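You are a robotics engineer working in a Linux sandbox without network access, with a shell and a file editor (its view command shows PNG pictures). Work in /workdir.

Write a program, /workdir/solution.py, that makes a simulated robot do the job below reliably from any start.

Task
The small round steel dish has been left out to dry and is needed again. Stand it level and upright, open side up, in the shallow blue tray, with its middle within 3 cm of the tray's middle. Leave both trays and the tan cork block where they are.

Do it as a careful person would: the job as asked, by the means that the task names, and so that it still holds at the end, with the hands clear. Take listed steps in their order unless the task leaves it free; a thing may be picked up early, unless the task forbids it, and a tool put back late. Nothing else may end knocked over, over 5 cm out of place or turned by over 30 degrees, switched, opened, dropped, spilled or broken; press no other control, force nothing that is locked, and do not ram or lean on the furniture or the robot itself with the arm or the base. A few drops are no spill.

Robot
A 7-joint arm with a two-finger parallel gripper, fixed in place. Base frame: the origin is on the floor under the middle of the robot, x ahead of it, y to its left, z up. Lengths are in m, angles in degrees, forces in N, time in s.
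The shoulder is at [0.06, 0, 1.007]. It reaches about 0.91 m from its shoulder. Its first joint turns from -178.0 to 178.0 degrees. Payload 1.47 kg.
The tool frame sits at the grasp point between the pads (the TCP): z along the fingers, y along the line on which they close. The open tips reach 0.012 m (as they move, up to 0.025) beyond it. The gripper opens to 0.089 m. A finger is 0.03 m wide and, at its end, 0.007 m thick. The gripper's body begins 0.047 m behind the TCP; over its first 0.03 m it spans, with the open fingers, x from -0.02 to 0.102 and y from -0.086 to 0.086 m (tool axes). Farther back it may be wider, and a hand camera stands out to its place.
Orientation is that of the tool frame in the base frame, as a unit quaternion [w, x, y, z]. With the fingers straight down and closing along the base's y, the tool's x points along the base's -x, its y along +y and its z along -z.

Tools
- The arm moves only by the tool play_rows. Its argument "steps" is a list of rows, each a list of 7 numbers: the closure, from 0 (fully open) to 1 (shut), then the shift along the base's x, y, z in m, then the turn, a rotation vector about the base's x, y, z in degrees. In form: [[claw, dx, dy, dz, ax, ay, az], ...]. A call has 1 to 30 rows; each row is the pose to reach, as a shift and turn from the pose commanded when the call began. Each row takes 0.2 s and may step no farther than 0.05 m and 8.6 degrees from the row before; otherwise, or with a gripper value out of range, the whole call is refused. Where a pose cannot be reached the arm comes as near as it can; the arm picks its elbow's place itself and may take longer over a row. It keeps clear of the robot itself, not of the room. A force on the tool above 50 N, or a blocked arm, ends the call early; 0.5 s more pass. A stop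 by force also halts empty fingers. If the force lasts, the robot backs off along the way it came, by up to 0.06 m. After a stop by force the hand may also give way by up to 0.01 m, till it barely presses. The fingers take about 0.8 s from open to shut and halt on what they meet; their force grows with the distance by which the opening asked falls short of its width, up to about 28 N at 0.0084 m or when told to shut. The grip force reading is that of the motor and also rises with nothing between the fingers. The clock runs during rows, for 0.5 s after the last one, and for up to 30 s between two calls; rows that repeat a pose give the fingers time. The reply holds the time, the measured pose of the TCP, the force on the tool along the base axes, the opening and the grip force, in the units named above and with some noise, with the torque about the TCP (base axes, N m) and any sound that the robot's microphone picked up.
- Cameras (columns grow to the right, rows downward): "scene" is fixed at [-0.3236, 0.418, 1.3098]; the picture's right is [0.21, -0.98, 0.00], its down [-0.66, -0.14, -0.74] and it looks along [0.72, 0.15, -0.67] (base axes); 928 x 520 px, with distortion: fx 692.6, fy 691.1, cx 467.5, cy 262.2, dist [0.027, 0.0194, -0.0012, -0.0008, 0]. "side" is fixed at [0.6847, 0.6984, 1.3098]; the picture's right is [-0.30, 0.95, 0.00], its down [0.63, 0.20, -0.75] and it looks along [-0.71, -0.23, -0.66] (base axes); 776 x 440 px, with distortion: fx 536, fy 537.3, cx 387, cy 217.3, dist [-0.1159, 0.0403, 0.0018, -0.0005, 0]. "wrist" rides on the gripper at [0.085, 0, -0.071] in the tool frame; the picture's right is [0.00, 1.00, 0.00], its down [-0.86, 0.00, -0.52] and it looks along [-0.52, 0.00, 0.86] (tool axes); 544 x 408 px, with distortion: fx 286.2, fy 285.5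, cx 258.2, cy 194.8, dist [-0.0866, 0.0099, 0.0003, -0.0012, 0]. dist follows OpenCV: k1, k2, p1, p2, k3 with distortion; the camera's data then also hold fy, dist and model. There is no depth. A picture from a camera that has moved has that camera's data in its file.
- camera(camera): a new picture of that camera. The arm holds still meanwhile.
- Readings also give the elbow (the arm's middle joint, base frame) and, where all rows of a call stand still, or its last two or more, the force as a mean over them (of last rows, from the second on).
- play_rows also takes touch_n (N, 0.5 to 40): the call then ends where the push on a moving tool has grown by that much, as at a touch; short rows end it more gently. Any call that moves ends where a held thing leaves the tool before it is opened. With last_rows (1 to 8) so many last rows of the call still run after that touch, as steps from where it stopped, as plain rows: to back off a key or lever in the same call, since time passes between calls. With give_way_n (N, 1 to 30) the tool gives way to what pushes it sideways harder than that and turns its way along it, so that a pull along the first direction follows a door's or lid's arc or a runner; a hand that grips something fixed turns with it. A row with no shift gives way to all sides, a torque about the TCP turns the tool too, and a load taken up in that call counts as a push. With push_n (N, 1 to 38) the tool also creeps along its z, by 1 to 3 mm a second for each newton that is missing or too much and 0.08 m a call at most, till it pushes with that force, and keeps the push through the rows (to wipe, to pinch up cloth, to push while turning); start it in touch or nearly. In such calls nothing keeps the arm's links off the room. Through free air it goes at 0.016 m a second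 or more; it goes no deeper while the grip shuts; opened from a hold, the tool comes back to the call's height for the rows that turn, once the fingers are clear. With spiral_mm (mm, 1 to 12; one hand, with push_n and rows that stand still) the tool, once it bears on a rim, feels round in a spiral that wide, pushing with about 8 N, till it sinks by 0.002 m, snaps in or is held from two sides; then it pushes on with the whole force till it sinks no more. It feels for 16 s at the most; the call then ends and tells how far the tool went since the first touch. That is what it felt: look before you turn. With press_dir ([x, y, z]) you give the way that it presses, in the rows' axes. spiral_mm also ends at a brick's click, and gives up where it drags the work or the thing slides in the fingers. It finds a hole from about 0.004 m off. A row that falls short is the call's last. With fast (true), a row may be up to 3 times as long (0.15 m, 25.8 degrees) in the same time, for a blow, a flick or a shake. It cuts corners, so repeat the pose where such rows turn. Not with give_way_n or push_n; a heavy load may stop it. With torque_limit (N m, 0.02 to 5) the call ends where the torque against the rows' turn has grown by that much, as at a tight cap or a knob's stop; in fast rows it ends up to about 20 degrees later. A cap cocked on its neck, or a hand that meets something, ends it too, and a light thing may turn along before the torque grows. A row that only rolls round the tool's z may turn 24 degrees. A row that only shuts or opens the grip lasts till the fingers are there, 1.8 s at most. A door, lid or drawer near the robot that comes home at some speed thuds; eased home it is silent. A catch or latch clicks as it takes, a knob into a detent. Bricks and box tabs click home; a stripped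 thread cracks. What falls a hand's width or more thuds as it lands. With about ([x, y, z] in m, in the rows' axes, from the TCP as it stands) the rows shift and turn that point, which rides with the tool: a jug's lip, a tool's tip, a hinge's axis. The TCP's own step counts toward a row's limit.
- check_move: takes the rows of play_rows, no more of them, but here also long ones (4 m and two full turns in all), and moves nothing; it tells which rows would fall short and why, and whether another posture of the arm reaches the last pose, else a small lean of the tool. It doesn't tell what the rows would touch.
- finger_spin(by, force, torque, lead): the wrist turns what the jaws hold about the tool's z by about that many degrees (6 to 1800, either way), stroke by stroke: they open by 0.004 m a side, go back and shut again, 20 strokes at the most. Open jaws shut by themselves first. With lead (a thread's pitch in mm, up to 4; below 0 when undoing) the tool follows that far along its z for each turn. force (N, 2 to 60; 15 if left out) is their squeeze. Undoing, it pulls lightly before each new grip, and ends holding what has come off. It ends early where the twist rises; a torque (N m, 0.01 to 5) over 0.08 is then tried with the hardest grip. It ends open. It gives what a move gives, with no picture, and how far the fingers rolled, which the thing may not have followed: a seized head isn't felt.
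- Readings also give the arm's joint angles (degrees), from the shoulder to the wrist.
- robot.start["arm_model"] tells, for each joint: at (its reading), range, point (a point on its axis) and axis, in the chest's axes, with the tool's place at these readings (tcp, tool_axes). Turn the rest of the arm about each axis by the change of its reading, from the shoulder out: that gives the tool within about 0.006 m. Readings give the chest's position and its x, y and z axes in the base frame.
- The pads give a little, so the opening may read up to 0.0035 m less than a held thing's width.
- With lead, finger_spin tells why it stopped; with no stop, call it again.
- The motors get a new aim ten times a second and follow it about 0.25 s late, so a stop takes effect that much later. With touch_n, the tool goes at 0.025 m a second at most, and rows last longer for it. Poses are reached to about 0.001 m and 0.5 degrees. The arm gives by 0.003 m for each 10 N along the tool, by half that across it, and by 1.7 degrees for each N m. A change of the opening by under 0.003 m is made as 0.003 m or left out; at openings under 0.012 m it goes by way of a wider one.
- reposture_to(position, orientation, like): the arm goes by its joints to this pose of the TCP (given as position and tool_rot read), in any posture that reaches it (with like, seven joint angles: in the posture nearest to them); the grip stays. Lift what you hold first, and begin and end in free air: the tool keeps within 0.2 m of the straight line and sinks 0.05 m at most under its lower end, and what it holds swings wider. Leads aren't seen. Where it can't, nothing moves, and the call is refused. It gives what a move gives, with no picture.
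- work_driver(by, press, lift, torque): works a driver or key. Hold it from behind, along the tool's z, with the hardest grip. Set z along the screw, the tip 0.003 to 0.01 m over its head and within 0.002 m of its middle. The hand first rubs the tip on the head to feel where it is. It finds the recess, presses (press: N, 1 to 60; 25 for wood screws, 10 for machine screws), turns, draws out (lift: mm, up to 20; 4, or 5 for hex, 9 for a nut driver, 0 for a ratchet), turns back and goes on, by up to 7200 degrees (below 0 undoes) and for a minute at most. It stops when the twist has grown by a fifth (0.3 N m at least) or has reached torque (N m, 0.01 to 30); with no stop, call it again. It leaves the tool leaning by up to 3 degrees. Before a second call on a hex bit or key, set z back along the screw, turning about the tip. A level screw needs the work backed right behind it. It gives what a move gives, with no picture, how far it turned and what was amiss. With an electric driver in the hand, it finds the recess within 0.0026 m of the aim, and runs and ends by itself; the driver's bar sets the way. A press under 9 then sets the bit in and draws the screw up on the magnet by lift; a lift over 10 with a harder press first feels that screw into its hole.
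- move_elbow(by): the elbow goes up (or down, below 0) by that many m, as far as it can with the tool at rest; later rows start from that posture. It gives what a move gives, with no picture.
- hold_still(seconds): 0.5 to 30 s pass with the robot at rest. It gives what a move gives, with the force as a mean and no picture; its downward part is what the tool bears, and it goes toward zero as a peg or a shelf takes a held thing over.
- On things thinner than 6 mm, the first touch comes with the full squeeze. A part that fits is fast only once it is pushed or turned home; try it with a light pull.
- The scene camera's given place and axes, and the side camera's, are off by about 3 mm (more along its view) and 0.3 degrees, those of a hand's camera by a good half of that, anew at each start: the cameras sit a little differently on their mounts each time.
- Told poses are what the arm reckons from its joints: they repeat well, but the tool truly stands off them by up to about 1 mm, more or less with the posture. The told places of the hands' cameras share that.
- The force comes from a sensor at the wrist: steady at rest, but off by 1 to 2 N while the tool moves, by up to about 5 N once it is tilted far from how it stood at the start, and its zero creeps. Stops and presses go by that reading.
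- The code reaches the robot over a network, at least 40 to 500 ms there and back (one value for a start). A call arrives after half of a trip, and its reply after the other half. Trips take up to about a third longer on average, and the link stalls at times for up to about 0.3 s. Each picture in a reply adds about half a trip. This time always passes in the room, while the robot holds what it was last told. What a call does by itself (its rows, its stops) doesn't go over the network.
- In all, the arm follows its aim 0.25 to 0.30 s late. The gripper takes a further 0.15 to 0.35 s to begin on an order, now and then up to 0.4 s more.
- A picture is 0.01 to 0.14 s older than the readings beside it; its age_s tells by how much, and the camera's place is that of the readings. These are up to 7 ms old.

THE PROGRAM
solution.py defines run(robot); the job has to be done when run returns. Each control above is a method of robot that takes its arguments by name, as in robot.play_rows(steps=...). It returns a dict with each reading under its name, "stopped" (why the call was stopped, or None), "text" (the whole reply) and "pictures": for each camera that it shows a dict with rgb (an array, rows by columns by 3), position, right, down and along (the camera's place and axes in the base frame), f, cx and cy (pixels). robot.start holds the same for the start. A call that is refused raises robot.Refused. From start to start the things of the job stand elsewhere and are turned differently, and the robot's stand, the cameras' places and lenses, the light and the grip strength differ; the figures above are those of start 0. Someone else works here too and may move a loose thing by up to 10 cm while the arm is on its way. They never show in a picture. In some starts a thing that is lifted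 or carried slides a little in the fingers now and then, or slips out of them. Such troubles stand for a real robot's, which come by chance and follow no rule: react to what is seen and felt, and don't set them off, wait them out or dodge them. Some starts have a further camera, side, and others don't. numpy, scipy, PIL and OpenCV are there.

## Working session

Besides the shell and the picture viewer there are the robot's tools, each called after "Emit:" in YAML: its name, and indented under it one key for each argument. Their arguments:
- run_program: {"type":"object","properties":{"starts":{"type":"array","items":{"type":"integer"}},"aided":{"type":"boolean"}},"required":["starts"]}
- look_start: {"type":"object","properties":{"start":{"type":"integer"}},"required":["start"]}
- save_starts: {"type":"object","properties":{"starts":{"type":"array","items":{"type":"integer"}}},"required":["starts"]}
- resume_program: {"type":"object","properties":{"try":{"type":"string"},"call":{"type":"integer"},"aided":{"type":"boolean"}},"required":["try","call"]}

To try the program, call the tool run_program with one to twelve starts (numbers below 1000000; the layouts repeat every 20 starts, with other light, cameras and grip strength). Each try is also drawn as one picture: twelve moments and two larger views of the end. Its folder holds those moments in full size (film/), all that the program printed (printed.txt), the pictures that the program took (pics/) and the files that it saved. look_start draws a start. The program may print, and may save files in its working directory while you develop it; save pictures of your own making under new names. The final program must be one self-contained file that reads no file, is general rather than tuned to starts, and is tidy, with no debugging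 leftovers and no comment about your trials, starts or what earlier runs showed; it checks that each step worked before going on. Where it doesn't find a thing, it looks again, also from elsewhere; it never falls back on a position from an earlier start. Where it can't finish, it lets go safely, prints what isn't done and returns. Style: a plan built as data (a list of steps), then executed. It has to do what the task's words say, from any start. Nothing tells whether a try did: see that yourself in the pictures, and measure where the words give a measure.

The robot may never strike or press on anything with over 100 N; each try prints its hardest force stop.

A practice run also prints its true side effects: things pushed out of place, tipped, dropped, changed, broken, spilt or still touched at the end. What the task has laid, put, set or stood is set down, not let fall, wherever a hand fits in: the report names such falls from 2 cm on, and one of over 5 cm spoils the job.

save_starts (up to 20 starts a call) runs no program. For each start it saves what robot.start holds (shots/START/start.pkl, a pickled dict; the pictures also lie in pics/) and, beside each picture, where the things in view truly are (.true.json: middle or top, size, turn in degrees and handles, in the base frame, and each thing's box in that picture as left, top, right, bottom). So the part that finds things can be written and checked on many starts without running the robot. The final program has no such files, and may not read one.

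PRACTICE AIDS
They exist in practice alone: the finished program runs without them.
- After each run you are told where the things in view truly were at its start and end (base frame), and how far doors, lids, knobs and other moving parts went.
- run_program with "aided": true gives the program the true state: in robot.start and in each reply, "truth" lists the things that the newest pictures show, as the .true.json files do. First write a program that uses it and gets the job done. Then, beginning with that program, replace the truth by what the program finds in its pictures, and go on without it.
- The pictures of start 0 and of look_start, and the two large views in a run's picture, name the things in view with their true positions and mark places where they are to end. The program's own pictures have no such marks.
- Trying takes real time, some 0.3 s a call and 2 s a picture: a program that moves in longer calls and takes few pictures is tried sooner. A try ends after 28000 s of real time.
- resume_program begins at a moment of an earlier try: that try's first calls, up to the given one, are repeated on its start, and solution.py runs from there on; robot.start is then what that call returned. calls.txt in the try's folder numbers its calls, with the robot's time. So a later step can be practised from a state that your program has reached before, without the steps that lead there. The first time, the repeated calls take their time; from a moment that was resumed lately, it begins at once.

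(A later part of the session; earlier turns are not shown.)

```bash
cd /workdir && cat main.py
```

```text
"""Stand the steel dish in the middle of the blue tray.

The dish is about as wide as the open jaws, so it is pinched by its wall, one finger inside and one
outside. Dish and tray are found by fitting their outlines to the edges in the pictures.
"""
from collections import namedtuple

import cv2
import numpy as np
from scipy.ndimage import maximum_filter
from scipy.spatial.transform import Rotation

UP = np.array([0.0, 0.0, 1.0])
SHOULDER = np.array([0.06, 0.0, 1.007])

# Shapes, in metres and degrees.
RIM_RADIUS, FOOT_RADIUS, DISH_HEIGHT, WALL_FLARE = 0.0431, 0.0383, 0.032, 8.0
INNER_RADIUS, INNER_DEPTH = 0.0378, 0.0276      # the line where the dish's wall curves into its floor
TRAY_HALF, TRAY_HEIGHT, TRAY_FLOOR, TRAY_FLARE = np.array([0.0937, 0.0635]), 0.024, 0.002, 0.003
FULL_OPENING, FINGER_REACH = 0.089, 0.025

# Ways of working.
STRADDLE = 0.025            # opening with which the fingers pass along the wall
PINCH_DEPTH = 0.022         # of the finger tips below the rim
HELD_OPENING = (0.002, 0.013)
CARRY_HEIGHT = 0.045        # of the dish's underside above the table
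DISH_SEEN, TRAY_SEEN, TRAY_WHOLE = 0.5, 0.35, 0.65      # least share of an outline that edges must bear out
MAX_SETBACKS = 14


class Setback(Exception):
    """A step did not work out."""


def unit(v):
    return v / np.linalg.norm(v, axis=-1, keepdims=True)


def heading(angle):
    return np.stack([np.cos(angle), np.sin(angle), np.zeros_like(angle)], axis=-1)


def bearing(point):
    """Direction of a point as seen from the shoulder."""
    return np.arctan2(point[1] - SHOULDER[1], point[0] - SHOULDER[0])


def tilt(axis):
    return np.degrees(np.arccos(np.clip(axis[2], -1, 1)))


# ---------------------------------------------------------------- pictures

def sample(image, pixels):
    """Bilinear look-up; zero outside the picture."""
    flat = pixels.reshape(-1, 2).astype(np.float32)
    grid = np.resize(flat, (len(flat) // 1024 + 1, 1024, 2))
    values = cv2.remap(image, grid, None, cv2.INTER_LINEAR, borderValue=0)
    return values.reshape(-1, *image.shape[2:])[:len(flat)].reshape(pixels.shape[:-1] + image.shape[2:])


class View:
    """One picture with its camera model and its edges; `hidden` lists convex bodies to ignore."""

    def __init__(self, picture, hidden=()):
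        rgb = np.asarray(picture["rgb"], np.float32)
        self.shape = rgb.shape[:2]
        self.origin = np.asarray(picture["position"], float)
        self.axes = np.array([picture["right"], picture["down"], picture["along"]], float)
        self.focal = np.array([picture["f"], picture.get("fy", picture["f"])], float)
        self.centre = np.array([picture["cx"], picture["cy"]], float)
        self.dist = np.asarray(picture.get("dist", np.zeros(5)), float)
        self.free = np.ones(self.shape, np.uint8)
        for corners in hidden:
            cv2.fillConvexPoly(self.free, cv2.convexHull(np.int32(self.project(corners))), 0)
        red, _, blue = np.moveaxis(cv2.GaussianBlur(rgb, (0, 0), 0.8), 2, 0)
        self.blueness = (blue - red) / (blue + red + 12.0)
        self.edges = {"any": self.trace(np.sqrt(rgb + 4.0), 0.06),
                      "blue": self.trace(np.clip(self.blueness, 0.1, 0.4), 0.025)}
        self.fields = {}

    def project(self, points):
        local = (points - self.origin) @ self.axes.T
        depth = np.maximum(local[..., 2], 1e-3)
        x, y = local[..., 0] / depth, local[..., 1] / depth
        k1, k2, p1, p2, k3 = self.dist
        r2 = np.minimum(x * x + y * y, 2.0)
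        gain = 1 + r2 * (k1 + r2 * (k2 + r2 * k3))
        u = x * gain + 2 * p1 * x * y + p2 * (r2 + 2 * x * x)
        v = y * gain + p1 * (r2 + 2 * y * y) + 2 * p2 * x * y
        return np.clip(np.stack([u, v], -1) * self.focal + self.centre, -3000, 3000)

    def rays(self, pixels):
        matrix = np.array([[self.focal[0], 0, self.centre[0]], [0, self.focal[1], self.centre[1]], [0, 0, 1]])
        flat = cv2.undistortPoints(np.asarray(pixels, float).reshape(-1, 1, 2), matrix, self.dist)[:, 0]
        return np.c_[flat, np.ones(len(flat))] @ self.axes

    def on_plane(self, rays, z):
        return self.origin[:2] + rays[:, :2] * ((z - self.origin[2]) / np.minimum(rays[:, 2:], -1e-3))

    def trace(self, image, clear):
        """Thin edges: pixels, direction across, and strength (0 to 1, a half at the slope `clear`)."""
        fine, soft = (cv2.GaussianBlur(image, (0, 0), blur).reshape(*self.shape, -1) for blur in (1, 3))
        gy, gx = np.gradient(fine, axis=(0, 1))
        xx, yy, xy = (gx * gx).mean(2), (gy * gy).mean(2), (gx * gy).mean(2)
        slope = np.hypot(xx - yy, 2 * xy) ** 0.5
        unshaded = np.sqrt(np.square(np.gradient(fine - soft, axis=(0, 1))).sum(0).mean(2))
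        sharp = np.minimum(slope, 1.8 * unshaded)
        grain = np.median(sharp)
        rows, cols = np.nonzero((sharp > max(0.5 * clear, 2 * grain)) & (self.free > 0))
        pixels, peak = np.c_[cols, rows].astype(float), slope[rows, cols]
        angle = 0.5 * np.arctan2(2 * xy, xx - yy)[rows, cols]
        across = heading(angle)[:, :2]
        before, after = sample(slope, pixels - across), sample(slope, pixels + across)
        ridge = (peak > before) & (peak >= after)
        pixels += across * (0.5 * (after - before) / np.maximum(2 * peak - before - after, 1e-9))[:, None]
        strength = 1 / (1 + (max(clear, 3 * grain) / sharp[rows, cols]) ** 2)
        return pixels[ridge], angle[ridge], strength[ridge]

    def field(self, kind, blur):
        """Edge directions as doubled-angle vectors, spread by `blur` pixels."""
        if (kind, blur) not in self.fields:
            pixels, angle, strength = self.edges[kind]
            vectors = strength[:, None] * heading(2 * angle)[:, :2]
            field = np.zeros((self.shape[0] + 2, self.shape[1] + 2, 2), np.float32)
            corner = np.floor(pixels).astype(int)
            for step in ((0, 0), (0, 1), (1, 0), (1, 1)):
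                share = np.prod(1 - np.abs(pixels - corner - step), axis=1)
                np.add.at(field, (corner[:, 1] + step[1], corner[:, 0] + step[0]), vectors * share[:, None])
            self.fields[kind, blur] = cv2.GaussianBlur(field[:-2, :-2], (0, 0), blur) * (2.5 * blur)
        return self.fields[kind, blur]

    def match(self, kind, points, tangents, slack):
        """How well edges within `slack` metres follow each model point, and whether it is in sight."""
        pixels = self.project(points)
        way = self.project(points + 1e-3 * tangents) - pixels
        cos2, sin2 = way[..., 1] ** 2 - way[..., 0] ** 2, -2 * way[..., 0] * way[..., 1]
        blur = slack * self.focal[0] / np.linalg.norm(points[0].mean(0) - self.origin)
        found = sample(self.field(kind, 2 ** (np.round(2 * np.log2(np.clip(blur, 1, 16))) / 2)), pixels)
        agreement = (found[..., 0] * cos2 + found[..., 1] * sin2) / (np.hypot(cos2, sin2) + 1e-9)
        return np.clip(agreement, -0.2, 1.0), sample(self.free, pixels)


def climb(score, start, spread, slacks, count=160, rounds=4):
    """Maximise score(poses, slack) by sampling round the best poses, from coarse to fine."""
    rng = np.random.default_rng(0)
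    best, shape = np.array(start, float), np.diag(np.square(spread))
    for slack in np.repeat(slacks, rounds):
        poses = rng.multivariate_normal(best, shape, count, method="eigh")
        poses[0] = best
        elite = poses[np.argsort(-score(poses, slack))[:count // 8]]
        steps = elite - best
        best, shape = elite[:count // 16].mean(0), 0.3 * shape + 0.7 * steps.T @ steps / len(steps)
    return best, float(score(best[None], slacks[-1])[0])


# ---------------------------------------------------------------- the dish
# Its pose: x, y, z of the rim's middle, then x, y of the unit axis that points out of the opening.

def dish_axis(poses):
    lean = poses[..., 3:5]
    return unit(np.concatenate([lean, np.sqrt(np.maximum(1 - (lean ** 2).sum(-1, keepdims=True), 0.05))], -1))


def dish_bottom(poses):
    """Height of the dish's lowest point."""
    upright = dish_axis(poses)[..., 2]
    return poses[..., 2] - DISH_HEIGHT * upright - FOOT_RADIUS * np.sqrt(np.maximum(1 - upright ** 2, 0))


def dish_score(views, poses, slack):
    """Share of the rim and of the unhidden bottom edge that the pictures' edges bear out."""
    axis, middle = dish_axis(poses)[:, None], poses[:, None, :3]
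    first = unit(np.cross([0.0, 1.0, 0.0], axis))
    turn = np.linspace(0, 2 * np.pi, 48, endpoint=False)[:, None]
    out = np.cos(turn) * first + np.sin(turn) * np.cross(axis, first)
    along = np.cross(axis, out)
    total = 0.0
    for view in views:
        eye = view.origin - middle
        rise = np.maximum((eye * axis).sum(-1, keepdims=True), 1e-3)
        aside = eye - rise * axis
        at_rim = INNER_RADIUS * out + (aside - INNER_RADIUS * out) * DISH_HEIGHT / (rise + DISH_HEIGHT)
        inside = np.linalg.norm(at_rim, axis=-1) < RIM_RADIUS - 0.002
        outside = (aside * out).sum(-1) > RIM_RADIUS + 0.25 * rise[..., 0]
        bottom = np.where(outside[..., None], FOOT_RADIUS * out - DISH_HEIGHT * axis,
                          INNER_RADIUS * out - INNER_DEPTH * axis)
        rim, rim_seen = view.match("any", middle + RIM_RADIUS * out, along, slack)
        low, low_seen = view.match("any", middle + bottom, along, slack)
        weight = 0.6 * (inside | outside)
        total = total + (rim + weight * low).sum(1) / np.maximum((rim_seen + weight * low_seen).sum(1), 45)
    return total / len(views)


def fit_dish(views, table, guess, shift, lean, slacks):
    """The best pose near a guess that is not sunk into the table, and its score."""
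    def score(poses, slack):
        return dish_score(views, poses, slack) - 20 * np.maximum(table - 0.01 - dish_bottom(poses), 0)
    return climb(score, guess, [shift, shift, shift, lean, lean], slacks)


def dish_guesses(views, table, near=None):
    """Places within reach where many edges vote for a level circle of the rim's size."""
    cell, size = 0.004, 450
    corner = SHOULDER[:2] - cell * size / 2
    levels = table + np.arange(0.032, 0.075, 0.007)
    votes = np.zeros((len(levels), size, size), np.float32)
    for view in views:
        pixels, angle, strength = view.edges["any"]
        if not len(pixels):
            continue
        rays, next_rays = view.rays(pixels), view.rays(pixels + heading(angle + np.pi / 2)[:, :2])
        for level, z in zip(votes, levels):
            points = view.on_plane(rays, z)
            step = view.on_plane(next_rays, z) - points
            length = np.linalg.norm(step, axis=1) + 1e-9
            across = step[:, ::-1] * [1, -1] / length[:, None]
            middles = np.vstack([points + RIM_RADIUS * across, points - RIM_RADIUS * across])
            tally = np.histogram2d(*((middles - corner) / cell).T, bins=size, range=[[0, size]] * 2,
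                                   weights=np.tile(strength * np.minimum(length, cell), 2))[0]
            level += cv2.GaussianBlur(tally, (0, 0), 1.2) - cv2.GaussianBlur(tally, (0, 0), 6)
    places = corner + cell * (np.moveaxis(np.indices((size, size)), 0, -1) + 0.5)
    span = np.linalg.norm(places - SHOULDER[:2], axis=-1)
    allowed = (span > 0.3) & (span < 0.88)
    if near is not None:
        allowed &= np.linalg.norm(places - near[:2], axis=-1) < 0.16
    best = votes.max(0) * allowed
    peaks = np.argwhere((best == maximum_filter(best, 7)) & (best > 0))
    peaks = peaks[np.argsort(-best[tuple(peaks.T)])[:8]]
    return [np.r_[places[i, j], levels[votes[:, i, j].argmax()], 0, 0] for i, j in peaks]


def spot_dish(views, table):
    """Likely poses of the dish from afar, the likeliest first."""
    fits = [fit_dish(views, table, guess, 0.005, 0.08, (0.004, 0.003)) for guess in dish_guesses(views, table)]
    return [pose for pose, score in sorted(fits, key=lambda fit: -fit[1]) if score > 0.25]


def measure_dish(view, table, near):
    """The dish's pose in one close picture, however it leans, or None."""
    leans = [np.zeros(2), *(0.35 * heading(np.radians(np.arange(0, 360, 60)))[:, :2])]
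    guesses = [near] + dish_guesses([view], table, near)[:3]
    starts = guesses + [np.r_[guess[:2], table + 0.045, lean] for guess in guesses[:2] for lean in leans]
    rough = [fit_dish([view], table, start, 0.007, 0.12, (0.004, 0.002)) for start in starts]
    rough.sort(key=lambda fit: -fit[1])
    fine = [fit_dish([view], table, pose, 0.002, 0.04, (0.001, 0.0006)) for pose, _ in rough[:5]]
    pose, score = max(fine, key=lambda fit: fit[1])
    return pose if score > DISH_SEEN else None


# ---------------------------------------------------------------- the tray
# Its pose: x, y, z of the middle of its underside, then the direction of its long sides.

def tray_axes(poses):
    return np.stack([heading(poses[..., 3]), heading(poses[..., 3] + np.pi / 2)], -2)


def tray_score(view, poses, slack):
    """Share of the tray's outline that the edges of blue things bear out."""
    sides = [(sign * np.eye(2)[k], TRAY_HALF[k], TRAY_HALF[1 - k] - 0.014) for k in (0, 1) for sign in (1, -1)]
    normals = np.repeat([normal for normal, _, _ in sides], 12, axis=0) @ tray_axes(poses)
    spots = poses[:, None, :3] + np.array([normal * out + normal[::-1] * half * t for normal, out, half in sides
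                                           for t in np.linspace(-1, 1, 12)]) @ tray_axes(poses)
    eye = view.origin - spots
    facing = (eye * normals).sum(-1) > eye[..., 2] * TRAY_FLARE / TRAY_HEIGHT
    outline = spots + np.where(facing[..., None], -TRAY_FLARE * normals, TRAY_HEIGHT * UP)
    return view.match("blue", outline, np.cross(UP, normals), slack)[0].mean(1)


def tray_guesses(view, table):
    """Poses that suit the largest blue patches; with no table height, a patch's size gives its distance."""
    _, labels, stats, _ = cv2.connectedComponentsWithStats(np.uint8(view.blueness > 0.22))
    areas = stats[:, cv2.CC_STAT_AREA]
    shifts = np.arange(-0.072, 0.073, 0.012)
    grid = np.stack(np.meshgrid(shifts, shifts, 0, np.radians(np.arange(0, 180, 10))), -1).reshape(-1, 4)
    for label in 1 + np.argsort(-areas[1:])[:2]:
        if areas[label] < 300:
            continue
        rays = view.rays(cv2.convexHull(np.int32(np.argwhere(labels == label)[:, ::-1])))
        z = table
        if z is None:
            length = max(cv2.minAreaRect(np.float32(view.on_plane(rays, view.origin[2] - 1)))[1])
            z = view.origin[2] - (2 * TRAY_HALF[0] + TRAY_HEIGHT / 4) / length - TRAY_HEIGHT / 2
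        middle = np.array(cv2.minAreaRect(np.float32(view.on_plane(rays, z + TRAY_HEIGHT / 2)))[0])
        if np.linalg.norm(np.r_[middle, z] - SHOULDER) < 1.1:
            poses = np.r_[middle, z, 0] + grid
            yield poses[tray_score(view, poses, 0.008).argmax()]


def fit_tray(view, guess, find_height):
    """The best pose near a guess, and its score; the height changes only along the line of sight."""
    basis = np.eye(4)
    basis[2, :3] = unit(guess[:3] - view.origin) * find_height
< truncated lines 295-392 >
        way = self.way_to(goal)
        rows = int(1.5 * max(np.linalg.norm(way[:3]) / (0.2 * speed), np.linalg.norm(way[3:]) / 8)) + 1
        legs = rows // 30 + 1
        time = np.linspace(0, 1, rows // legs + 2)[1:]
        for _ in range(legs):
            stopped = self.play(way / legs, time * time * (3 - 2 * time))
            if stopped:
                raise Setback(stopped)
        if np.linalg.norm(self.pose.position - goal.position) > 0.008:
            self.aim = self.pose
            raise Setback("the hand did not get where it was sent")

    def feel(self, goal, force):
        """Creep along a straight line until something is touched; tells whether it was."""
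        way = self.way_to(goal)
        rows = min(30, int(max(np.linalg.norm(way[:3]) / 0.004, np.linalg.norm(way[3:]) / 4)) + 1)
        return bool(self.play(way, np.arange(1, rows + 1) / rows, touch_n=force))

    def grip(self, opening):
        claw = 1.0 - opening / FULL_OPENING
        if claw != self.claw:
            self.claw = claw
            self.play(np.zeros(6), [1, 1])

    def reposture(self, goal, like):
        x, y, z, w = goal.rotation.as_quat().tolist()
        self.reading = self.robot.reposture_to(position=goal.position.tolist(), orientation=[w, x, y, z], like=like)
        self.aim = self.pose

    def view(self, camera="wrist"):
        picture = self.robot.camera(camera=camera)["pictures"][camera]
        bodies = hand_bodies(self.reading["opening"]) if camera == "wrist" else []
        return View(picture, [self.pose.place(body) for body in bodies])

    def views(self):
        return [self.view(camera) for camera in self.cameras]


# ---------------------------------------------------------------- the job

class Job:
    """The steps of the job and what they have learnt so far."""

    def __init__(self, robot):
        self.arm = Arm(robot)
        self.tray = None        # pose of the tray
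        self.dish = None        # pose of the dish
        self.overview = None    # the close picture in which the dish was measured
        self.grasp = None       # pose of the tool for the pinch
        self.blocked = []       # spots where a finger met something on its way down
        self.in_hand = None     # the held dish's rim middle and axis, in the tool frame
        self.low = False        # whether the hand has gone down among the things

    @property
    def table(self):
        return self.tray[2]

    # Looking.

    def hover(self, point, distance, aside=0.0):
        """Bring the wrist camera over a point, leaning outward as far as the reach demands."""
        outward = heading(bearing(point))
        for lean in (WALL_FLARE, 18, 28, 38):
            goal = Pose(point - 0.04 * outward, tool_rotation(UP, outward, lean))
            goal = Pose(goal.place([aside, 0, -distance]), goal.rotation)
            if self.arm.reaches(goal):
                self.arm.move(goal)
                return True
        return False

    def outlooks(self):
        """Pictures of all cameras, first from where the hand is, then from high up along the work area."""
        yield self.arm.views()
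        scene = self.arm.robot.start["pictures"]["scene"]
        middle = self.tray if self.tray is not None else np.add(scene["position"], 0.9 * np.array(scene["along"]))
        for turn in (0, -25, -50, 25):
            outward = heading(bearing(middle) + np.radians(turn))
            goal = Pose(SHOULDER + 0.5 * outward, tool_rotation(UP, outward, 15))
            if self.arm.reaches(goal):
                self.arm.move(goal)
                yield self.arm.views()

    def track_dish(self):
        """Measure how the dish sits in the fingers, since it may have slid; gives the picture."""
        if not self.arm.holding:
            raise Setback("the dish is not in the fingers")
        view, tool = self.arm.view(), self.arm.pose
        middle, axis = self.in_hand
        guess = np.r_[tool.place(middle), tool.rotation.apply(axis)[:2]]
        fits = [fit_dish([view], self.table, guess, shift, lean, (slack, slack / 2, 0.0006))
                for shift, lean, slack in ((0.002, 0.04, 0.0015), (0.005, 0.12, 0.003), (0.008, 0.25, 0.004))]
        pose, score = max(fits, key=lambda fit: fit[1])
        if score > 0.8 * DISH_SEEN:
            undo = tool.rotation.inv()
            self.in_hand = undo.apply(pose[:3] - tool.position), undo.apply(dish_axis(pose))
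        self.dish = np.r_[tool.place(self.in_hand[0]), tool.rotation.apply(self.in_hand[1])[:2]]
        return view

    # Choosing poses.

    def choose_grasp(self):
        """A reachable pinch with room for the hand, on the robot's side of the dish if possible."""
        axis, options = dish_axis(self.dish), []
        for turn, pitch in [(turn, 0) for turn in range(-160, 61, 20)] + [(-40, 15), (-55, 25), (-65, 35)]:
            inward = unit(np.cross(np.cross(axis, heading(bearing(self.dish) + np.radians(turn))), axis))
            rotation = tool_rotation(axis, inward, WALL_FLARE, pitch)
            depth = PINCH_DEPTH / 2 - 0.01 * np.sin(np.radians(pitch))
            pinch = self.dish[:3] - (FOOT_RADIUS + 0.0005) * inward - depth * axis
            grasp = Pose(pinch, rotation).back(FINGER_REACH - PINCH_DEPTH / 2)
            if hand_is_clear(grasp, self.tray) and all(
                    np.linalg.norm(grasp.position - spot) > 0.03 for spot in self.blocked):
                options.append((abs(turn) + 3 * pitch + 4 * tilt(rotation.apply([0, 0, -1])), grasp))
        for _, grasp in sorted(options, key=lambda option: option[0]):
            if self.arm.reaches(grasp.back(0.1), grasp.back(0.06), grasp):
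                return grasp
        self.blocked.clear()
        raise Setback("no side of the dish is free and within reach")

    def holding_level(self, foot, turn=0.0):
        """The tool pose that holds the dish level with the middle of its underside at `foot`."""
        middle, axis = self.in_hand
        rotation = self.arm.aim.rotation
        rotation = Rotation.from_rotvec(turn * UP) * Rotation.align_vectors(UP, rotation.apply(axis))[0] * rotation
        return Pose(foot + DISH_HEIGHT * UP - rotation.apply(middle), rotation)

    def choose_stand(self):
        """The tool pose that stands the dish in the tray, with room for the outer finger to open."""
        outward = heading(bearing(self.tray))
        x, y, _ = self.holding_level(self.tray[:3]).rotation.apply([0, 1, 0])
        radial = (bearing(self.tray) - np.arctan2(y, x) + np.pi) % (2 * np.pi) - np.pi
        for short in (0.0, 0.008, 0.016):
            foot = self.tray[:3] + TRAY_FLOOR * UP - short * outward
            if beyond_tray_wall(self.tray, foot) > -RIM_RADIUS - 0.006:
                break
            for turn in sorted(range(-165, 61, 15), key=abs):
                stand = self.holding_level(foot, radial + np.radians(turn))
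                if hand_is_clear(stand, self.tray) and self.arm.reaches(stand.raised(CARRY_HEIGHT), stand):
                    return stand
        raise Setback("the middle of the tray is out of reach")

    # The steps.

    def ready_arm(self):
        """Bring the elbow up and the wrist to mid-range, so that no joint runs into its limit later."""
        joints = self.arm.reading["joint angles"]
        if abs(joints[2]) > 35 or not -150 < joints[6] < 0:
            position = self.arm.aim.position
            goal = Pose(position, tool_rotation(UP, heading(bearing(position)), 0))
            self.arm.reposture(goal, [float(np.degrees(bearing(position))), 0, 0, 120, 0, 60, -90])

    def clear_hand(self):
        """Open the fingers and draw them out upward; a dish that they still hold is put down first."""
        if self.arm.holding:
            self.arm.feel(self.arm.aim.raised(self.table - 0.01 + FINGER_REACH - self.arm.aim.position[2]), 3)
        if self.low:
            self.arm.grip(STRADDLE)
            self.arm.move(self.arm.aim.back(0.04), speed=0.06)
            self.arm.move(self.arm.aim.raised(max(0.0, self.table + 0.16 - self.arm.aim.position[2])))
            self.low = False
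        self.arm.grip(FULL_OPENING)

    def locate_tray(self):
        for views in self.outlooks():
            tray = find_tray(views, None if self.tray is None else self.table)
            if tray is not None and self.hover(tray[:3], 0.22, aside=0.02):
                tray = find_tray([self.arm.view()])
                if tray is not None:
                    self.tray = tray
                    return
        raise Setback("the blue tray was not found")

    def locate_dish(self):
        for views in self.outlooks():
            for guess in spot_dish(views, self.table)[:3]:
                if self.hover(guess[:3], 0.14):
                    self.overview = self.arm.view()
                    self.dish = measure_dish(self.overview, self.table, guess)
                    if self.dish is not None:
                        return
        raise Setback("the dish was not found")

    def line_up(self):
        """Hover over the wall, and make sure from there that the dish is where it was measured."""
        self.arm.grip(STRADDLE)
        self.grasp = self.choose_grasp()
        self.low = True
        if np.linalg.norm(self.arm.way_to(self.grasp)[3:]) > 25:
            self.arm.move(self.grasp.back(0.1))
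        self.arm.move(self.grasp.back(0.06), speed=0.12)
        view = self.arm.view()
        dish, _ = fit_dish([self.overview, view], self.table, self.dish, 0.002, 0.04, (0.0015, 0.0007))
        if dish_score([view], dish[None], 0.001)[0] < 0.8 * DISH_SEEN:
            raise Setback("the dish is no longer where it was")
        turn = Rotation.align_vectors(dish_axis(dish), dish_axis(self.dish))[0]
        self.grasp = Pose(dish[:3] + turn.apply(self.grasp.position - self.dish[:3]), turn * self.grasp.rotation)
        self.dish = dish

    def straddle_wall(self):
        self.arm.move(self.grasp.back(0.04), speed=0.08)
        if self.arm.feel(self.grasp, 3) and np.linalg.norm(self.arm.pose.position - self.grasp.position) > 0.005:
            self.blocked.append(self.grasp.position)
            raise Setback("a finger met something on its way down")
        dish, score = fit_dish([self.arm.view()], self.table, self.dish, 0.002, 0.03, (0.0015, 0.0007))
        if score < 0.8 * DISH_SEEN or np.linalg.norm(dish[:3] - self.dish[:3]) > 0.007:
            raise Setback("the dish's wall is not between the fingers")

    def pinch_wall(self):
        undo = self.grasp.rotation.inv()
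        self.in_hand = undo.apply(self.dish[:3] - self.grasp.position), undo.apply(dish_axis(self.dish))
        self.arm.grip(0.0)
        if not self.arm.holding:
            raise Setback(f"the fingers shut to {self.arm.reading['opening']} m, which is not the dish's wall")

    def lift_dish(self):
        self.track_dish()
        self.arm.move(self.arm.aim.raised(max(0.0, self.table + CARRY_HEIGHT - dish_bottom(self.dish))), speed=0.05)
        self.track_dish()
        self.blocked.clear()

    def carry_dish(self):
        """Bring the dish level over the tray, and see from there that nobody has moved the tray."""
        for higher in (0.0, 0.0, 0.05, 0.12, 0.05):
            self.arm.move(self.choose_stand().raised(CARRY_HEIGHT - TRAY_FLOOR + higher), speed=0.12)
            view = self.track_dish()
            close = find_tray([view], self.table, self.tray)
            if close is not None and np.linalg.norm(close[:2] - self.tray[:2]) < 0.007:
                self.tray = close
                return
            tray = close if close is not None else find_tray(self.arm.views(), self.table)
            if tray is not None:
                self.tray = tray
        raise Setback("the tray was not seen under the dish")

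    def set_down(self):
        """Lower the dish until it is borne, and see that this is by the tray's floor and not by its wall."""
        stand = self.choose_stand()
        self.arm.move(stand.raised(TRAY_HEIGHT + 0.008), speed=0.08)
        touched = self.arm.feel(stand.raised(-0.02), 3)
        self.track_dish()
        if not touched or dish_bottom(self.dish) > self.table + TRAY_FLOOR + 0.009:
            raise Setback("the dish did not come down on the tray's floor")

    def let_go(self):
        self.arm.grip(STRADDLE - 0.004)
        if self.arm.reading["opening"] < HELD_OPENING[1]:
            raise Setback("the fingers did not open")
        self.arm.move(self.arm.aim.back(0.04), speed=0.06)
        self.arm.move(self.arm.aim.back(0.1))
        self.low = False

    def check_result(self):
        for aside in (0.0, 0.04, -0.03):
            if aside:
                self.hover(self.tray[:3], 0.18, aside)
            view = self.arm.view()
            tray, dish = find_tray([view], self.table, self.tray), measure_dish(view, self.table, self.dish)
            if tray is None or dish is None:
                continue
            self.tray, offset, lean = tray, np.linalg.norm(dish[:2] - tray[:2]), tilt(dish_axis(dish))
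            if offset < 0.024 and lean < 6 and dish_bottom(dish) < self.table + 0.014:
                print(f"The dish stands in the blue tray, {1000 * offset:.0f} mm from its middle, "
                      f"level within {np.ceil(lean):.0f} degrees.")
                return
        raise Setback("the dish was not seen standing level in the middle of the tray")


# Each step checks its own outcome. After a setback the work goes on at `if_held` while the dish
# is still in the fingers, and at `otherwise` if it is not.
Step = namedtuple("Step", "name action if_held otherwise", defaults=("lift the dish", "clear the hand"))

PLAN = [
    Step("ready the arm", Job.ready_arm),
    Step("clear the hand", Job.clear_hand),
    Step("find the blue tray", Job.locate_tray),
    Step("find the dish", Job.locate_dish),
    Step("line up with its wall", Job.line_up),
    Step("straddle the wall", Job.straddle_wall),
    Step("pinch the wall", Job.pinch_wall),
    Step("lift the dish", Job.lift_dish),
    Step("carry it over the tray", Job.carry_dish),
    Step("set it down", Job.set_down),
    Step("let go", Job.let_go),
    Step("check the result", Job.check_result),
]


def run(robot):
    job, names = Job(robot), [step.name for step in PLAN]
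    index = setbacks = 0
    while index < len(PLAN) and setbacks <= MAX_SETBACKS:
        step = PLAN[index]
        try:
            step.action(job)
            index += 1
        except (Setback, robot.Refused) as trouble:
            print(f"Could not {step.name}: {trouble}.")
            setbacks += 1
            index = names.index(step.if_held if job.arm.holding else step.otherwise)
    if index < len(PLAN):
        print("Not done: the dish is not known to stand level in the middle of the blue tray.")
        try:
            job.clear_hand()
        except (Setback, robot.Refused) as trouble:
            print(f"Could not clear the hand: {trouble}.")
```

```bash
cd /workdir && cat tail.py f_drop.py; ls runs; cut -c1-220 runs/007_start21/out.txt | head -120
```

```text
# ======== practice harness (not part of the final program)
_run = run
def run(robot):
    import sys, pickle
    sys.stdout = open('out.txt', 'w', buffering=1)
    np.set_printoptions(precision=4, suppress=True, linewidth=200)
    start = robot.start
    seed = int(abs(start['pictures']['scene']['f'] * 10 + start['pictures']['wrist']['cx'] * 1000))
    rng = np.random.default_rng(seed)
    if NO_SIDE: start['pictures'].pop('side', None)
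    T = {}
    def truth(r):
        for t in r.get('truth', []): T[t['name']] = t
    truth(start)
    _view = Arm.view
    def view(self, camera='wrist'):
        r = self.robot.camera(camera=camera); truth(r)
        bodies = hand_bodies(self.reading["opening"]) if camera == "wrist" else []
        return View(r['pictures'][camera], [self.pose.place(b) for b in bodies])
    Arm.view = view
    fired = []
    def wrap(step):
        def action(job):
            if step.name == 'carry it over the tray' and len(fired) < FAULTS:
                fired.append(1); fault(job, rng, T, len(fired))
            try: step.action(job)
            finally:
                D = T.get('steel alcohol dish', {}); r = job.arm.reading
                d = None if job.dish is None else (job.dish[:3] - 0.016 * dish_axis(job.dish), round(float(tilt(dish_axis(job.dish))), 1))
                print(f"[{step.name}] t={r['t']} open={r['opening']} q={np.round(r['joint angles']).astype(int)} tray={job.tray} dish={d} true={D.get('centre')},{D.get('tilt')}".replace('array', ''))
        return step._replace(action=action)
    PLAN[:] = [wrap(s) for s in PLAN]
    _run(robot)
NO_SIDE = True
FAULTS = 2
def fault(job, rng, T, n):
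    arm = job.arm
    if n == 1:
        a, b = job.dish[:2], job.tray[:2]
        at = a + (b - a) / np.linalg.norm(b - a) * rng.uniform(0.01, 0.07)
    else:
        k = rng.integers(2); o = np.zeros(2); o[k] = TRAY_HALF[k] + rng.uniform(-0.035, 0.035)
        at = min((job.tray[:2] + s * o @ tray_axes(job.tray)[:, :2] for s in (1, -1)), key=lambda p: np.linalg.norm(p - [0.6, 0.5] if job.tray[0] > 0.2 else p - [0.3, 0.7]))
    arm.move(job.holding_level(np.r_[at, job.table + CARRY_HEIGHT]), speed=0.12)
    arm.grip(0.05); arm.move(arm.aim.back(0.03)); arm.grip(0.0)
    print('FAULT drop at', at)
    raise Setback('injected')
002_start0
003_start1
003_start16
003_start19
003_start5
004_start1
004_start16
004_start19
004_start2
004_start3
004_start4
004_start5
004_start6
005_start7
006_start10
006_start11
006_start12
006_start13
006_start14
006_start15
006_start17
006_start18
006_start8
006_start9
007_start20
007_start21
007_start22
007_start23
007_start24
007_start25
[ready the arm] t=0.0 open=0.0887 q=[  37   -8    0  128    0   60 -143] tray=None dish=None true=[0.644, 0.319, 0.742],3
[clear the hand] t=0.0 open=0.0887 q=[  37   -8    0  128    0   60 -143] tray=None dish=None true=[0.644, 0.319, 0.742],3
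[find the blue tray] t=4.2 open=0.0887 q=[ 50  -6  23 136   3  41 -90] tray=[0.2262 0.4811 0.7001 2.3117] dish=None true=[0.644, 0.319, 0.742],3
[find the dish] t=10.3 open=0.0887 q=[ 26  22   2 101  -1  48 -89] tray=[0.2262 0.4811 0.7001 2.3117] dish=(([0.6414, 0.3173, 0.7419]), 4.0) true=[0.644, 0.319, 0.742],3
[line up with its wall] t=15.5 open=0.0252 q=[ 31  31  -1 103  -5  37 -85] tray=[0.2262 0.4811 0.7001 2.3117] dish=(([0.6407, 0.3179, 0.7434]), 3.4) true=[0.644, 0.319, 0.742],3
[straddle the wall] t=20.1 open=0.0252 q=[ 30  39  -1 100  -6  32 -84] tray=[0.2262 0.4811 0.7001 2.3117] dish=(([0.6407, 0.3179, 0.7434]), 3.4) true=[0.644, 0.319, 0.742],3
[pinch the wall] t=22.0 open=0.0065 q=[ 30  39  -1 100  -6  33 -85] tray=[0.2262 0.4811 0.7001 2.3117] dish=(([0.6407, 0.3179, 0.7434]), 3.4) true=[0.644, 0.319, 0.742],3
[lift the dish] t=24.2 open=0.0065 q=[ 30  37   0 100  -6  35 -85] tray=[0.2262 0.4811 0.7001 2.3117] dish=(([0.64  , 0.3167, 0.7619]), 3.5) true=[0.642, 0.317, 0.762],3
FAULT drop at [0.6248 0.3231]
Could not carry it over the tray: injected.
[clear the hand] t=37.4 open=0.0887 q=[ 27  26   3 102  -2  44 -87] tray=[0.2262 0.4811 0.7001 2.3117] dish=(([0.64  , 0.3167, 0.7619]), 3.5) true=[0.642, 0.317, 0.762],3
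[find the blue tray] t=42.7 open=0.0887 q=[ 46  -8  27 136   5  44 -91] tray=[0.2262 0.481  0.7001 2.3121] dish=(([0.64  , 0.3167, 0.7619]), 3.5) true=[0.622, 0.318, 0.733],27
[find the dish] t=47.9 open=0.0887 q=[ 59  61  15  37 -14  75 -86] tray=[0.2262 0.481  0.7001 2.3121] dish=(([0.3411, 0.7908, 0.7373]), 23.3) true=[0.622, 0.318, 0.733],27
[line up with its wall] t=54.6 open=0.0248 q=[ 75  57  -1  69 -32  30 -42] tray=[0.2262 0.481  0.7001 2.3121] dish=(([0.3411, 0.7908, 0.7373]), 23.3) true=[0.622, 0.318, 0.733],27
Could not line up with its wall: the dish is no longer where it was.
[clear the hand] t=60.6 open=0.0887 q=[ 76  47   1  76 -31  34 -43] tray=[0.2262 0.481  0.7001 2.3121] dish=(([0.3411, 0.7908, 0.7373]), 23.3) true=[0.622, 0.318, 0.733],27
[find the blue tray] t=64.9 open=0.0887 q=[ 58  -8  15 136   2  43 -89] tray=[0.2263 0.4816 0.7003 2.3125] dish=(([0.3411, 0.7908, 0.7373]), 23.3) true=[0.622, 0.318, 0.733],27
[find the dish] t=70.1 open=0.0887 q=[ 58  53   7  52  -6  68 -88] tray=[0.2263 0.4816 0.7003 2.3125] dish=(([0.406 , 0.6809, 0.7357]), 70.7) true=[0.622, 0.318, 0.733],27
[line up with its wall] t=73.2 open=0.0252 q=[ 58  53   7  52  -6  68 -88] tray=[0.2263 0.4816 0.7003 2.3125] dish=(([0.406 , 0.6809, 0.7357]), 70.7) true=[0.622, 0.318, 0.733],27
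Could not line up with its wall: no side of the dish is free and within reach.
[clear the hand] t=75.9 open=0.0887 q=[ 58  53   7  52  -6  68 -88] tray=[0.2263 0.4816 0.7003 2.3125] dish=(([0.406 , 0.6809, 0.7357]), 70.7) true=[0.622, 0.318, 0.733],27
[find the blue tray] t=80.3 open=0.0887 q=[ 57  -8  16 136   2  43 -89] tray=[0.2264 0.4812 0.6999 2.3115] dish=(([0.406 , 0.6809, 0.7357]), 70.7) true=[0.622, 0.318, 0.733],27
[find the dish] t=85.6 open=0.0887 q=[ 58  52   8  54  -6  67 -88] tray=[0.2264 0.4812 0.6999 2.3115] dish=(([0.4055, 0.6772, 0.7428]), 70.3) true=[0.622, 0.318, 0.733],27
[line up with its wall] t=88.5 open=0.0252 q=[ 58  51   8  54  -6  67 -88] tray=[0.2264 0.4812 0.6999 2.3115] dish=(([0.4055, 0.6772, 0.7428]), 70.3) true=[0.622, 0.318, 0.733],27
Could not line up with its wall: no side of the dish is free and within reach.
[clear the hand] t=91.3 open=0.0887 q=[ 58  51   8  54  -6  67 -88] tray=[0.2264 0.4812 0.6999 2.3115] dish=(([0.4055, 0.6772, 0.7428]), 70.3) true=[0.622, 0.318, 0.733],27
[find the blue tray] t=95.7 open=0.0887 q=[ 56  -8  17 136   3  44 -90] tray=[0.2264 0.4815 0.6997 2.311 ] dish=(([0.4055, 0.6772, 0.7428]), 70.3) true=[0.622, 0.318, 0.733],27
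[find the dish] t=100.9 open=0.0887 q=[ 58  50   8  56  -7  66 -87] tray=[0.2264 0.4815 0.6997 2.311 ] dish=(([0.4051, 0.6707, 0.7544]), 69.9) true=[0.622, 0.318, 0.733],27
[line up with its wall] t=103.8 open=0.0252 q=[ 58  50   8  56  -7  66 -87] tray=[0.2264 0.4815 0.6997 2.311 ] dish=(([0.4051, 0.6707, 0.7544]), 69.9) true=[0.622, 0.318, 0.733],27
Could not line up with its wall: no side of the dish is free and within reach.
[clear the hand] t=106.8 open=0.0887 q=[ 58  50   8  56  -7  66 -87] tray=[0.2264 0.4815 0.6997 2.311 ] dish=(([0.4051, 0.6707, 0.7544]), 69.9) true=[0.622, 0.318, 0.733],27
[find the blue tray] t=111.1 open=0.0887 q=[ 56  -8  17 136   2  44 -89] tray=[0.2262 0.4816 0.7002 2.3145] dish=(([0.4051, 0.6707, 0.7544]), 69.9) true=[0.622, 0.318, 0.733],27
[find the dish] t=116.4 open=0.0887 q=[ 58  53   8  53  -7  67 -87] tray=[0.2262 0.4816 0.7002 2.3145] dish=(([0.4169, 0.6698, 0.7363]), 70.7) true=[0.622, 0.318, 0.733],27
[line up with its wall] t=119.5 open=0.0252 q=[ 57  53   8  52  -7  67 -87] tray=[0.2262 0.4816 0.7002 2.3145] dish=(([0.4169, 0.6698, 0.7363]), 70.7) true=[0.622, 0.318, 0.733],27
Could not line up with its wall: no side of the dish is free and within reach.
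[clear the hand] t=121.9 open=0.0887 q=[ 57  53   8  52  -7  67 -87] tray=[0.2262 0.4816 0.7002 2.3145] dish=(([0.4169, 0.6698, 0.7363]), 70.7) true=[0.622, 0.318, 0.733],27
[find the blue tray] t=126.3 open=0.0887 q=[ 56  -8  18 136   3  43 -89] tray=[0.2263 0.4813 0.6999 2.3133] dish=(([0.4169, 0.6698, 0.7363]), 70.7) true=[0.622, 0.318, 0.733],27
[find the dish] t=131.5 open=0.0887 q=[ 58  45   9  63  -7  65 -86] tray=[0.2263 0.4813 0.6999 2.3133] dish=(([0.4048, 0.6734, 0.7425]), 66.6) true=[0.622, 0.318, 0.733],27
[line up with its wall] t=134.3 open=0.0248 q=[ 58  45   9  63  -7  65 -86] tray=[0.2263 0.4813 0.6999 2.3133] dish=(([0.4048, 0.6734, 0.7425]), 66.6) true=[0.622, 0.318, 0.733],27
Could not line up with its wall: no side of the dish is free and within reach.
[clear the hand] t=137.3 open=0.0887 q=[ 58  45   9  63  -7  65 -86] tray=[0.2263 0.4813 0.6999 2.3133] dish=(([0.4048, 0.6734, 0.7425]), 66.6) true=[0.622, 0.318, 0.733],27
[find the blue tray] t=141.5 open=0.0887 q=[ 56  -8  17 136   3  44 -89] tray=[0.2261 0.4812 0.7001 2.3139] dish=(([0.4048, 0.6734, 0.7425]), 66.6) true=[0.622, 0.318, 0.733],27
[find the dish] t=146.6 open=0.0887 q=[ 58  45  10  63  -8  64 -86] tray=[0.2261 0.4812 0.7001 2.3139] dish=(([0.3788, 0.6786, 0.7752]), 66.8) true=[0.622, 0.318, 0.733],27
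[line up with its wall] t=149.5 open=0.0252 q=[ 58  45  10  63  -8  64 -86] tray=[0.2261 0.4812 0.7001 2.3139] dish=(([0.3788, 0.6786, 0.7752]), 66.8) true=[0.622, 0.318, 0.733],27
Could not line up with its wall: no side of the dish is free and within reach.
[clear the hand] t=153.1 open=0.0884 q=[ 58  45  10  63  -8  64 -86] tray=[0.2261 0.4812 0.7001 2.3139] dish=(([0.3788, 0.6786, 0.7752]), 66.8) true=[0.622, 0.318, 0.733],27
[find the blue tray] t=157.3 open=0.0884 q=[ 55  -8  18 136   3  43 -89] tray=[0.2263 0.4815 0.6999 2.3121] dish=(([0.3788, 0.6786, 0.7752]), 66.8) true=[0.622, 0.318, 0.733],27
[find the dish] t=162.3 open=0.0884 q=[ 58  46  10  61  -8  65 -86] tray=[0.2263 0.4815 0.6999 2.3121] dish=(([0.3987, 0.6793, 0.7443]), 67.0) true=[0.622, 0.318, 0.733],27
[line up with its wall] t=165.2 open=0.0245 q=[ 58  46  10  62  -8  65 -86] tray=[0.2263 0.4815 0.6999 2.3121] dish=(([0.3987, 0.6793, 0.7443]), 67.0) true=[0.622, 0.318, 0.733],27
Could not line up with its wall: no side of the dish is free and within reach.
[clear the hand] t=168.2 open=0.0887 q=[ 58  46  10  62  -8  65 -86] tray=[0.2263 0.4815 0.6999 2.3121] dish=(([0.3987, 0.6793, 0.7443]), 67.0) true=[0.622, 0.318, 0.733],27
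[find the blue tray] t=172.4 open=0.0887 q=[ 55  -8  18 136   3  43 -89] tray=[0.2265 0.4816 0.7001 2.313 ] dish=(([0.3987, 0.6793, 0.7443]), 67.0) true=[0.622, 0.318, 0.733],27
[find the dish] t=177.6 open=0.0887 q=[ 57  52  10  54  -8  67 -87] tray=[0.2265 0.4816 0.7001 2.313 ] dish=(([0.4154, 0.6695, 0.7397]), 70.4) true=[0.622, 0.318, 0.733],27
[line up with its wall] t=180.5 open=0.0248 q=[ 57  52  10  54  -8  67 -87] tray=[0.2265 0.4816 0.7001 2.313 ] dish=(([0.4154, 0.6695, 0.7397]), 70.4) true=[0.622, 0.318, 0.733],27
Could not line up with its wall: no side of the dish is free and within reach.
[clear the hand] t=183.1 open=0.0884 q=[ 57  52  10  54  -8  67 -87] tray=[0.2265 0.4816 0.7001 2.313 ] dish=(([0.4154, 0.6695, 0.7397]), 70.4) true=[0.622, 0.318, 0.733],27
[find the blue tray] t=187.5 open=0.0884 q=[ 54  -8  19 136   3  43 -89] tray=[0.2261 0.4817 0.6998 2.3127] dish=(([0.4154, 0.6695, 0.7397]), 70.4) true=[0.622, 0.318, 0.733],27
[find the dish] t=192.8 open=0.0884 q=[ 57  54   9  49  -8  70 -87] tray=[0.2261 0.4817 0.6998 2.3127] dish=(([0.4238, 0.7269, 0.7431]), 62.8) true=[0.622, 0.318, 0.733],27
[line up with its wall] t=195.9 open=0.0248 q=[ 57  54   9  49  -8  69 -87] tray=[0.2261 0.4817 0.6998 2.3127] dish=(([0.4238, 0.7269, 0.7431]), 62.8) true=[0.622, 0.318, 0.733],27
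Could not line up with its wall: no side of the dish is free and within reach.
[clear the hand] t=199.7 open=0.0887 q=[ 57  54   9  49  -8  69 -87] tray=[0.2261 0.4817 0.6998 2.3127] dish=(([0.4238, 0.7269, 0.7431]), 62.8) true=[0.622, 0.318, 0.733],27
[find the blue tray] t=204.0 open=0.0887 q=[ 54  -8  19 136   3  44 -89] tray=[0.2263 0.4817 0.7002 2.3116] dish=(([0.4238, 0.7269, 0.7431]), 62.8) true=[0.622, 0.318, 0.733],27
[find the dish] t=209.3 open=0.0887 q=[ 58  52  10  53  -9  68 -86] tray=[0.2263 0.4817 0.7002 2.3116] dish=(([0.3854, 0.6873, 0.7582]), 69.6) true=[0.622, 0.318, 0.733],27
[line up with its wall] t=212.2 open=0.0248 q=[ 58  52  10  53  -9  68 -86] tray=[0.2263 0.4817 0.7002 2.3116] dish=(([0.3854, 0.6873, 0.7582]), 69.6) true=[0.622, 0.318, 0.733],27
Could not line up with its wall: no side of the dish is free and within reach.
[clear the hand] t=215.6 open=0.0884 q=[ 58  52  10  53  -9  68 -86] tray=[0.2263 0.4817 0.7002 2.3116] dish=(([0.3854, 0.6873, 0.7582]), 69.6) true=[0.622, 0.318, 0.733],27
[find the blue tray] t=219.9 open=0.0884 q=[ 54  -8  19 136   4  43 -90] tray=[0.2265 0.4816 0.6998 2.3123] dish=(([0.3854, 0.6873, 0.7582]), 69.6) true=[0.622, 0.318, 0.733],27
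[find the dish] t=225.2 open=0.0884 q=[ 58  50  11  55  -9  67 -86] tray=[0.2265 0.4816 0.6998 2.3123] dish=(([0.41  , 0.6659, 0.7523]), 69.0) true=[0.622, 0.318, 0.733],27
[line up with its wall] t=228.4 open=0.0252 q=[ 57  50  11  55  -9  67 -86] tray=[0.2265 0.4816 0.6998 2.3123] dish=(([0.41  , 0.6659, 0.7523]), 69.0) true=[0.622, 0.318, 0.733],27
Could not line up with its wall: no side of the dish is free and within reach.
[clear the hand] t=231.4 open=0.0884 q=[ 57  50  11  55  -9  67 -86] tray=[0.2265 0.4816 0.6998 2.3123] dish=(([0.41  , 0.6659, 0.7523]), 69.0) true=[0.622, 0.318, 0.733],27
[find the blue tray] t=235.8 open=0.0884 q=[ 53  -8  20 136   3  43 -90] tray=[0.2263 0.4815 0.6997 2.3092] dish=(([0.41  , 0.6659, 0.7523]), 69.0) true=[0.622, 0.318, 0.733],27
[find the dish] t=241.1 open=0.0884 q=[ 57  50  12  56 -10  67 -86] tray=[0.2263 0.4815 0.6997 2.3092] dish=(([0.396 , 0.6788, 0.7528]), 68.4) true=[0.622, 0.318, 0.733],27
[line up with its wall] t=244.2 open=0.0248 q=[ 57  50  12  56 -10  67 -86] tray=[0.2263 0.4815 0.6997 2.3092] dish=(([0.396 , 0.6788, 0.7528]), 68.4) true=[0.622, 0.318, 0.733],27
Could not line up with its wall: no side of the dish is free and within reach.
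[clear the hand] t=247.2 open=0.0884 q=[ 57  50  12  56 -10  67 -86] tray=[0.2263 0.4815 0.6997 2.3092] dish=(([0.396 , 0.6788, 0.7528]), 68.4) true=[0.622, 0.318, 0.733],27
[find the blue tray] t=251.6 open=0.0884 q=[ 52  -8  21 136   4  43 -90] tray=[0.2264 0.4815 0.6996 2.3127] dish=(([0.396 , 0.6788, 0.7528]), 68.4) true=[0.622, 0.318, 0.733],27
[find the dish] t=256.8 open=0.0884 q=[ 56  51  11  54  -9  67 -86] tray=[0.2264 0.4815 0.6996 2.3127] dish=(([0.4155, 0.6641, 0.7489]), 70.3) true=[0.622, 0.318, 0.733],27
[line up with its wall] t=259.7 open=0.0252 q=[ 56  51  11  55  -9  67 -86] tray=[0.2264 0.4815 0.6996 2.3127] dish=(([0.4155, 0.6641, 0.7489]), 70.3) true=[0.622, 0.318, 0.733],27
Could not line up with its wall: no side of the dish is free and within reach.
Not done: the dish is not known to stand level in the middle of the blue tray.
```

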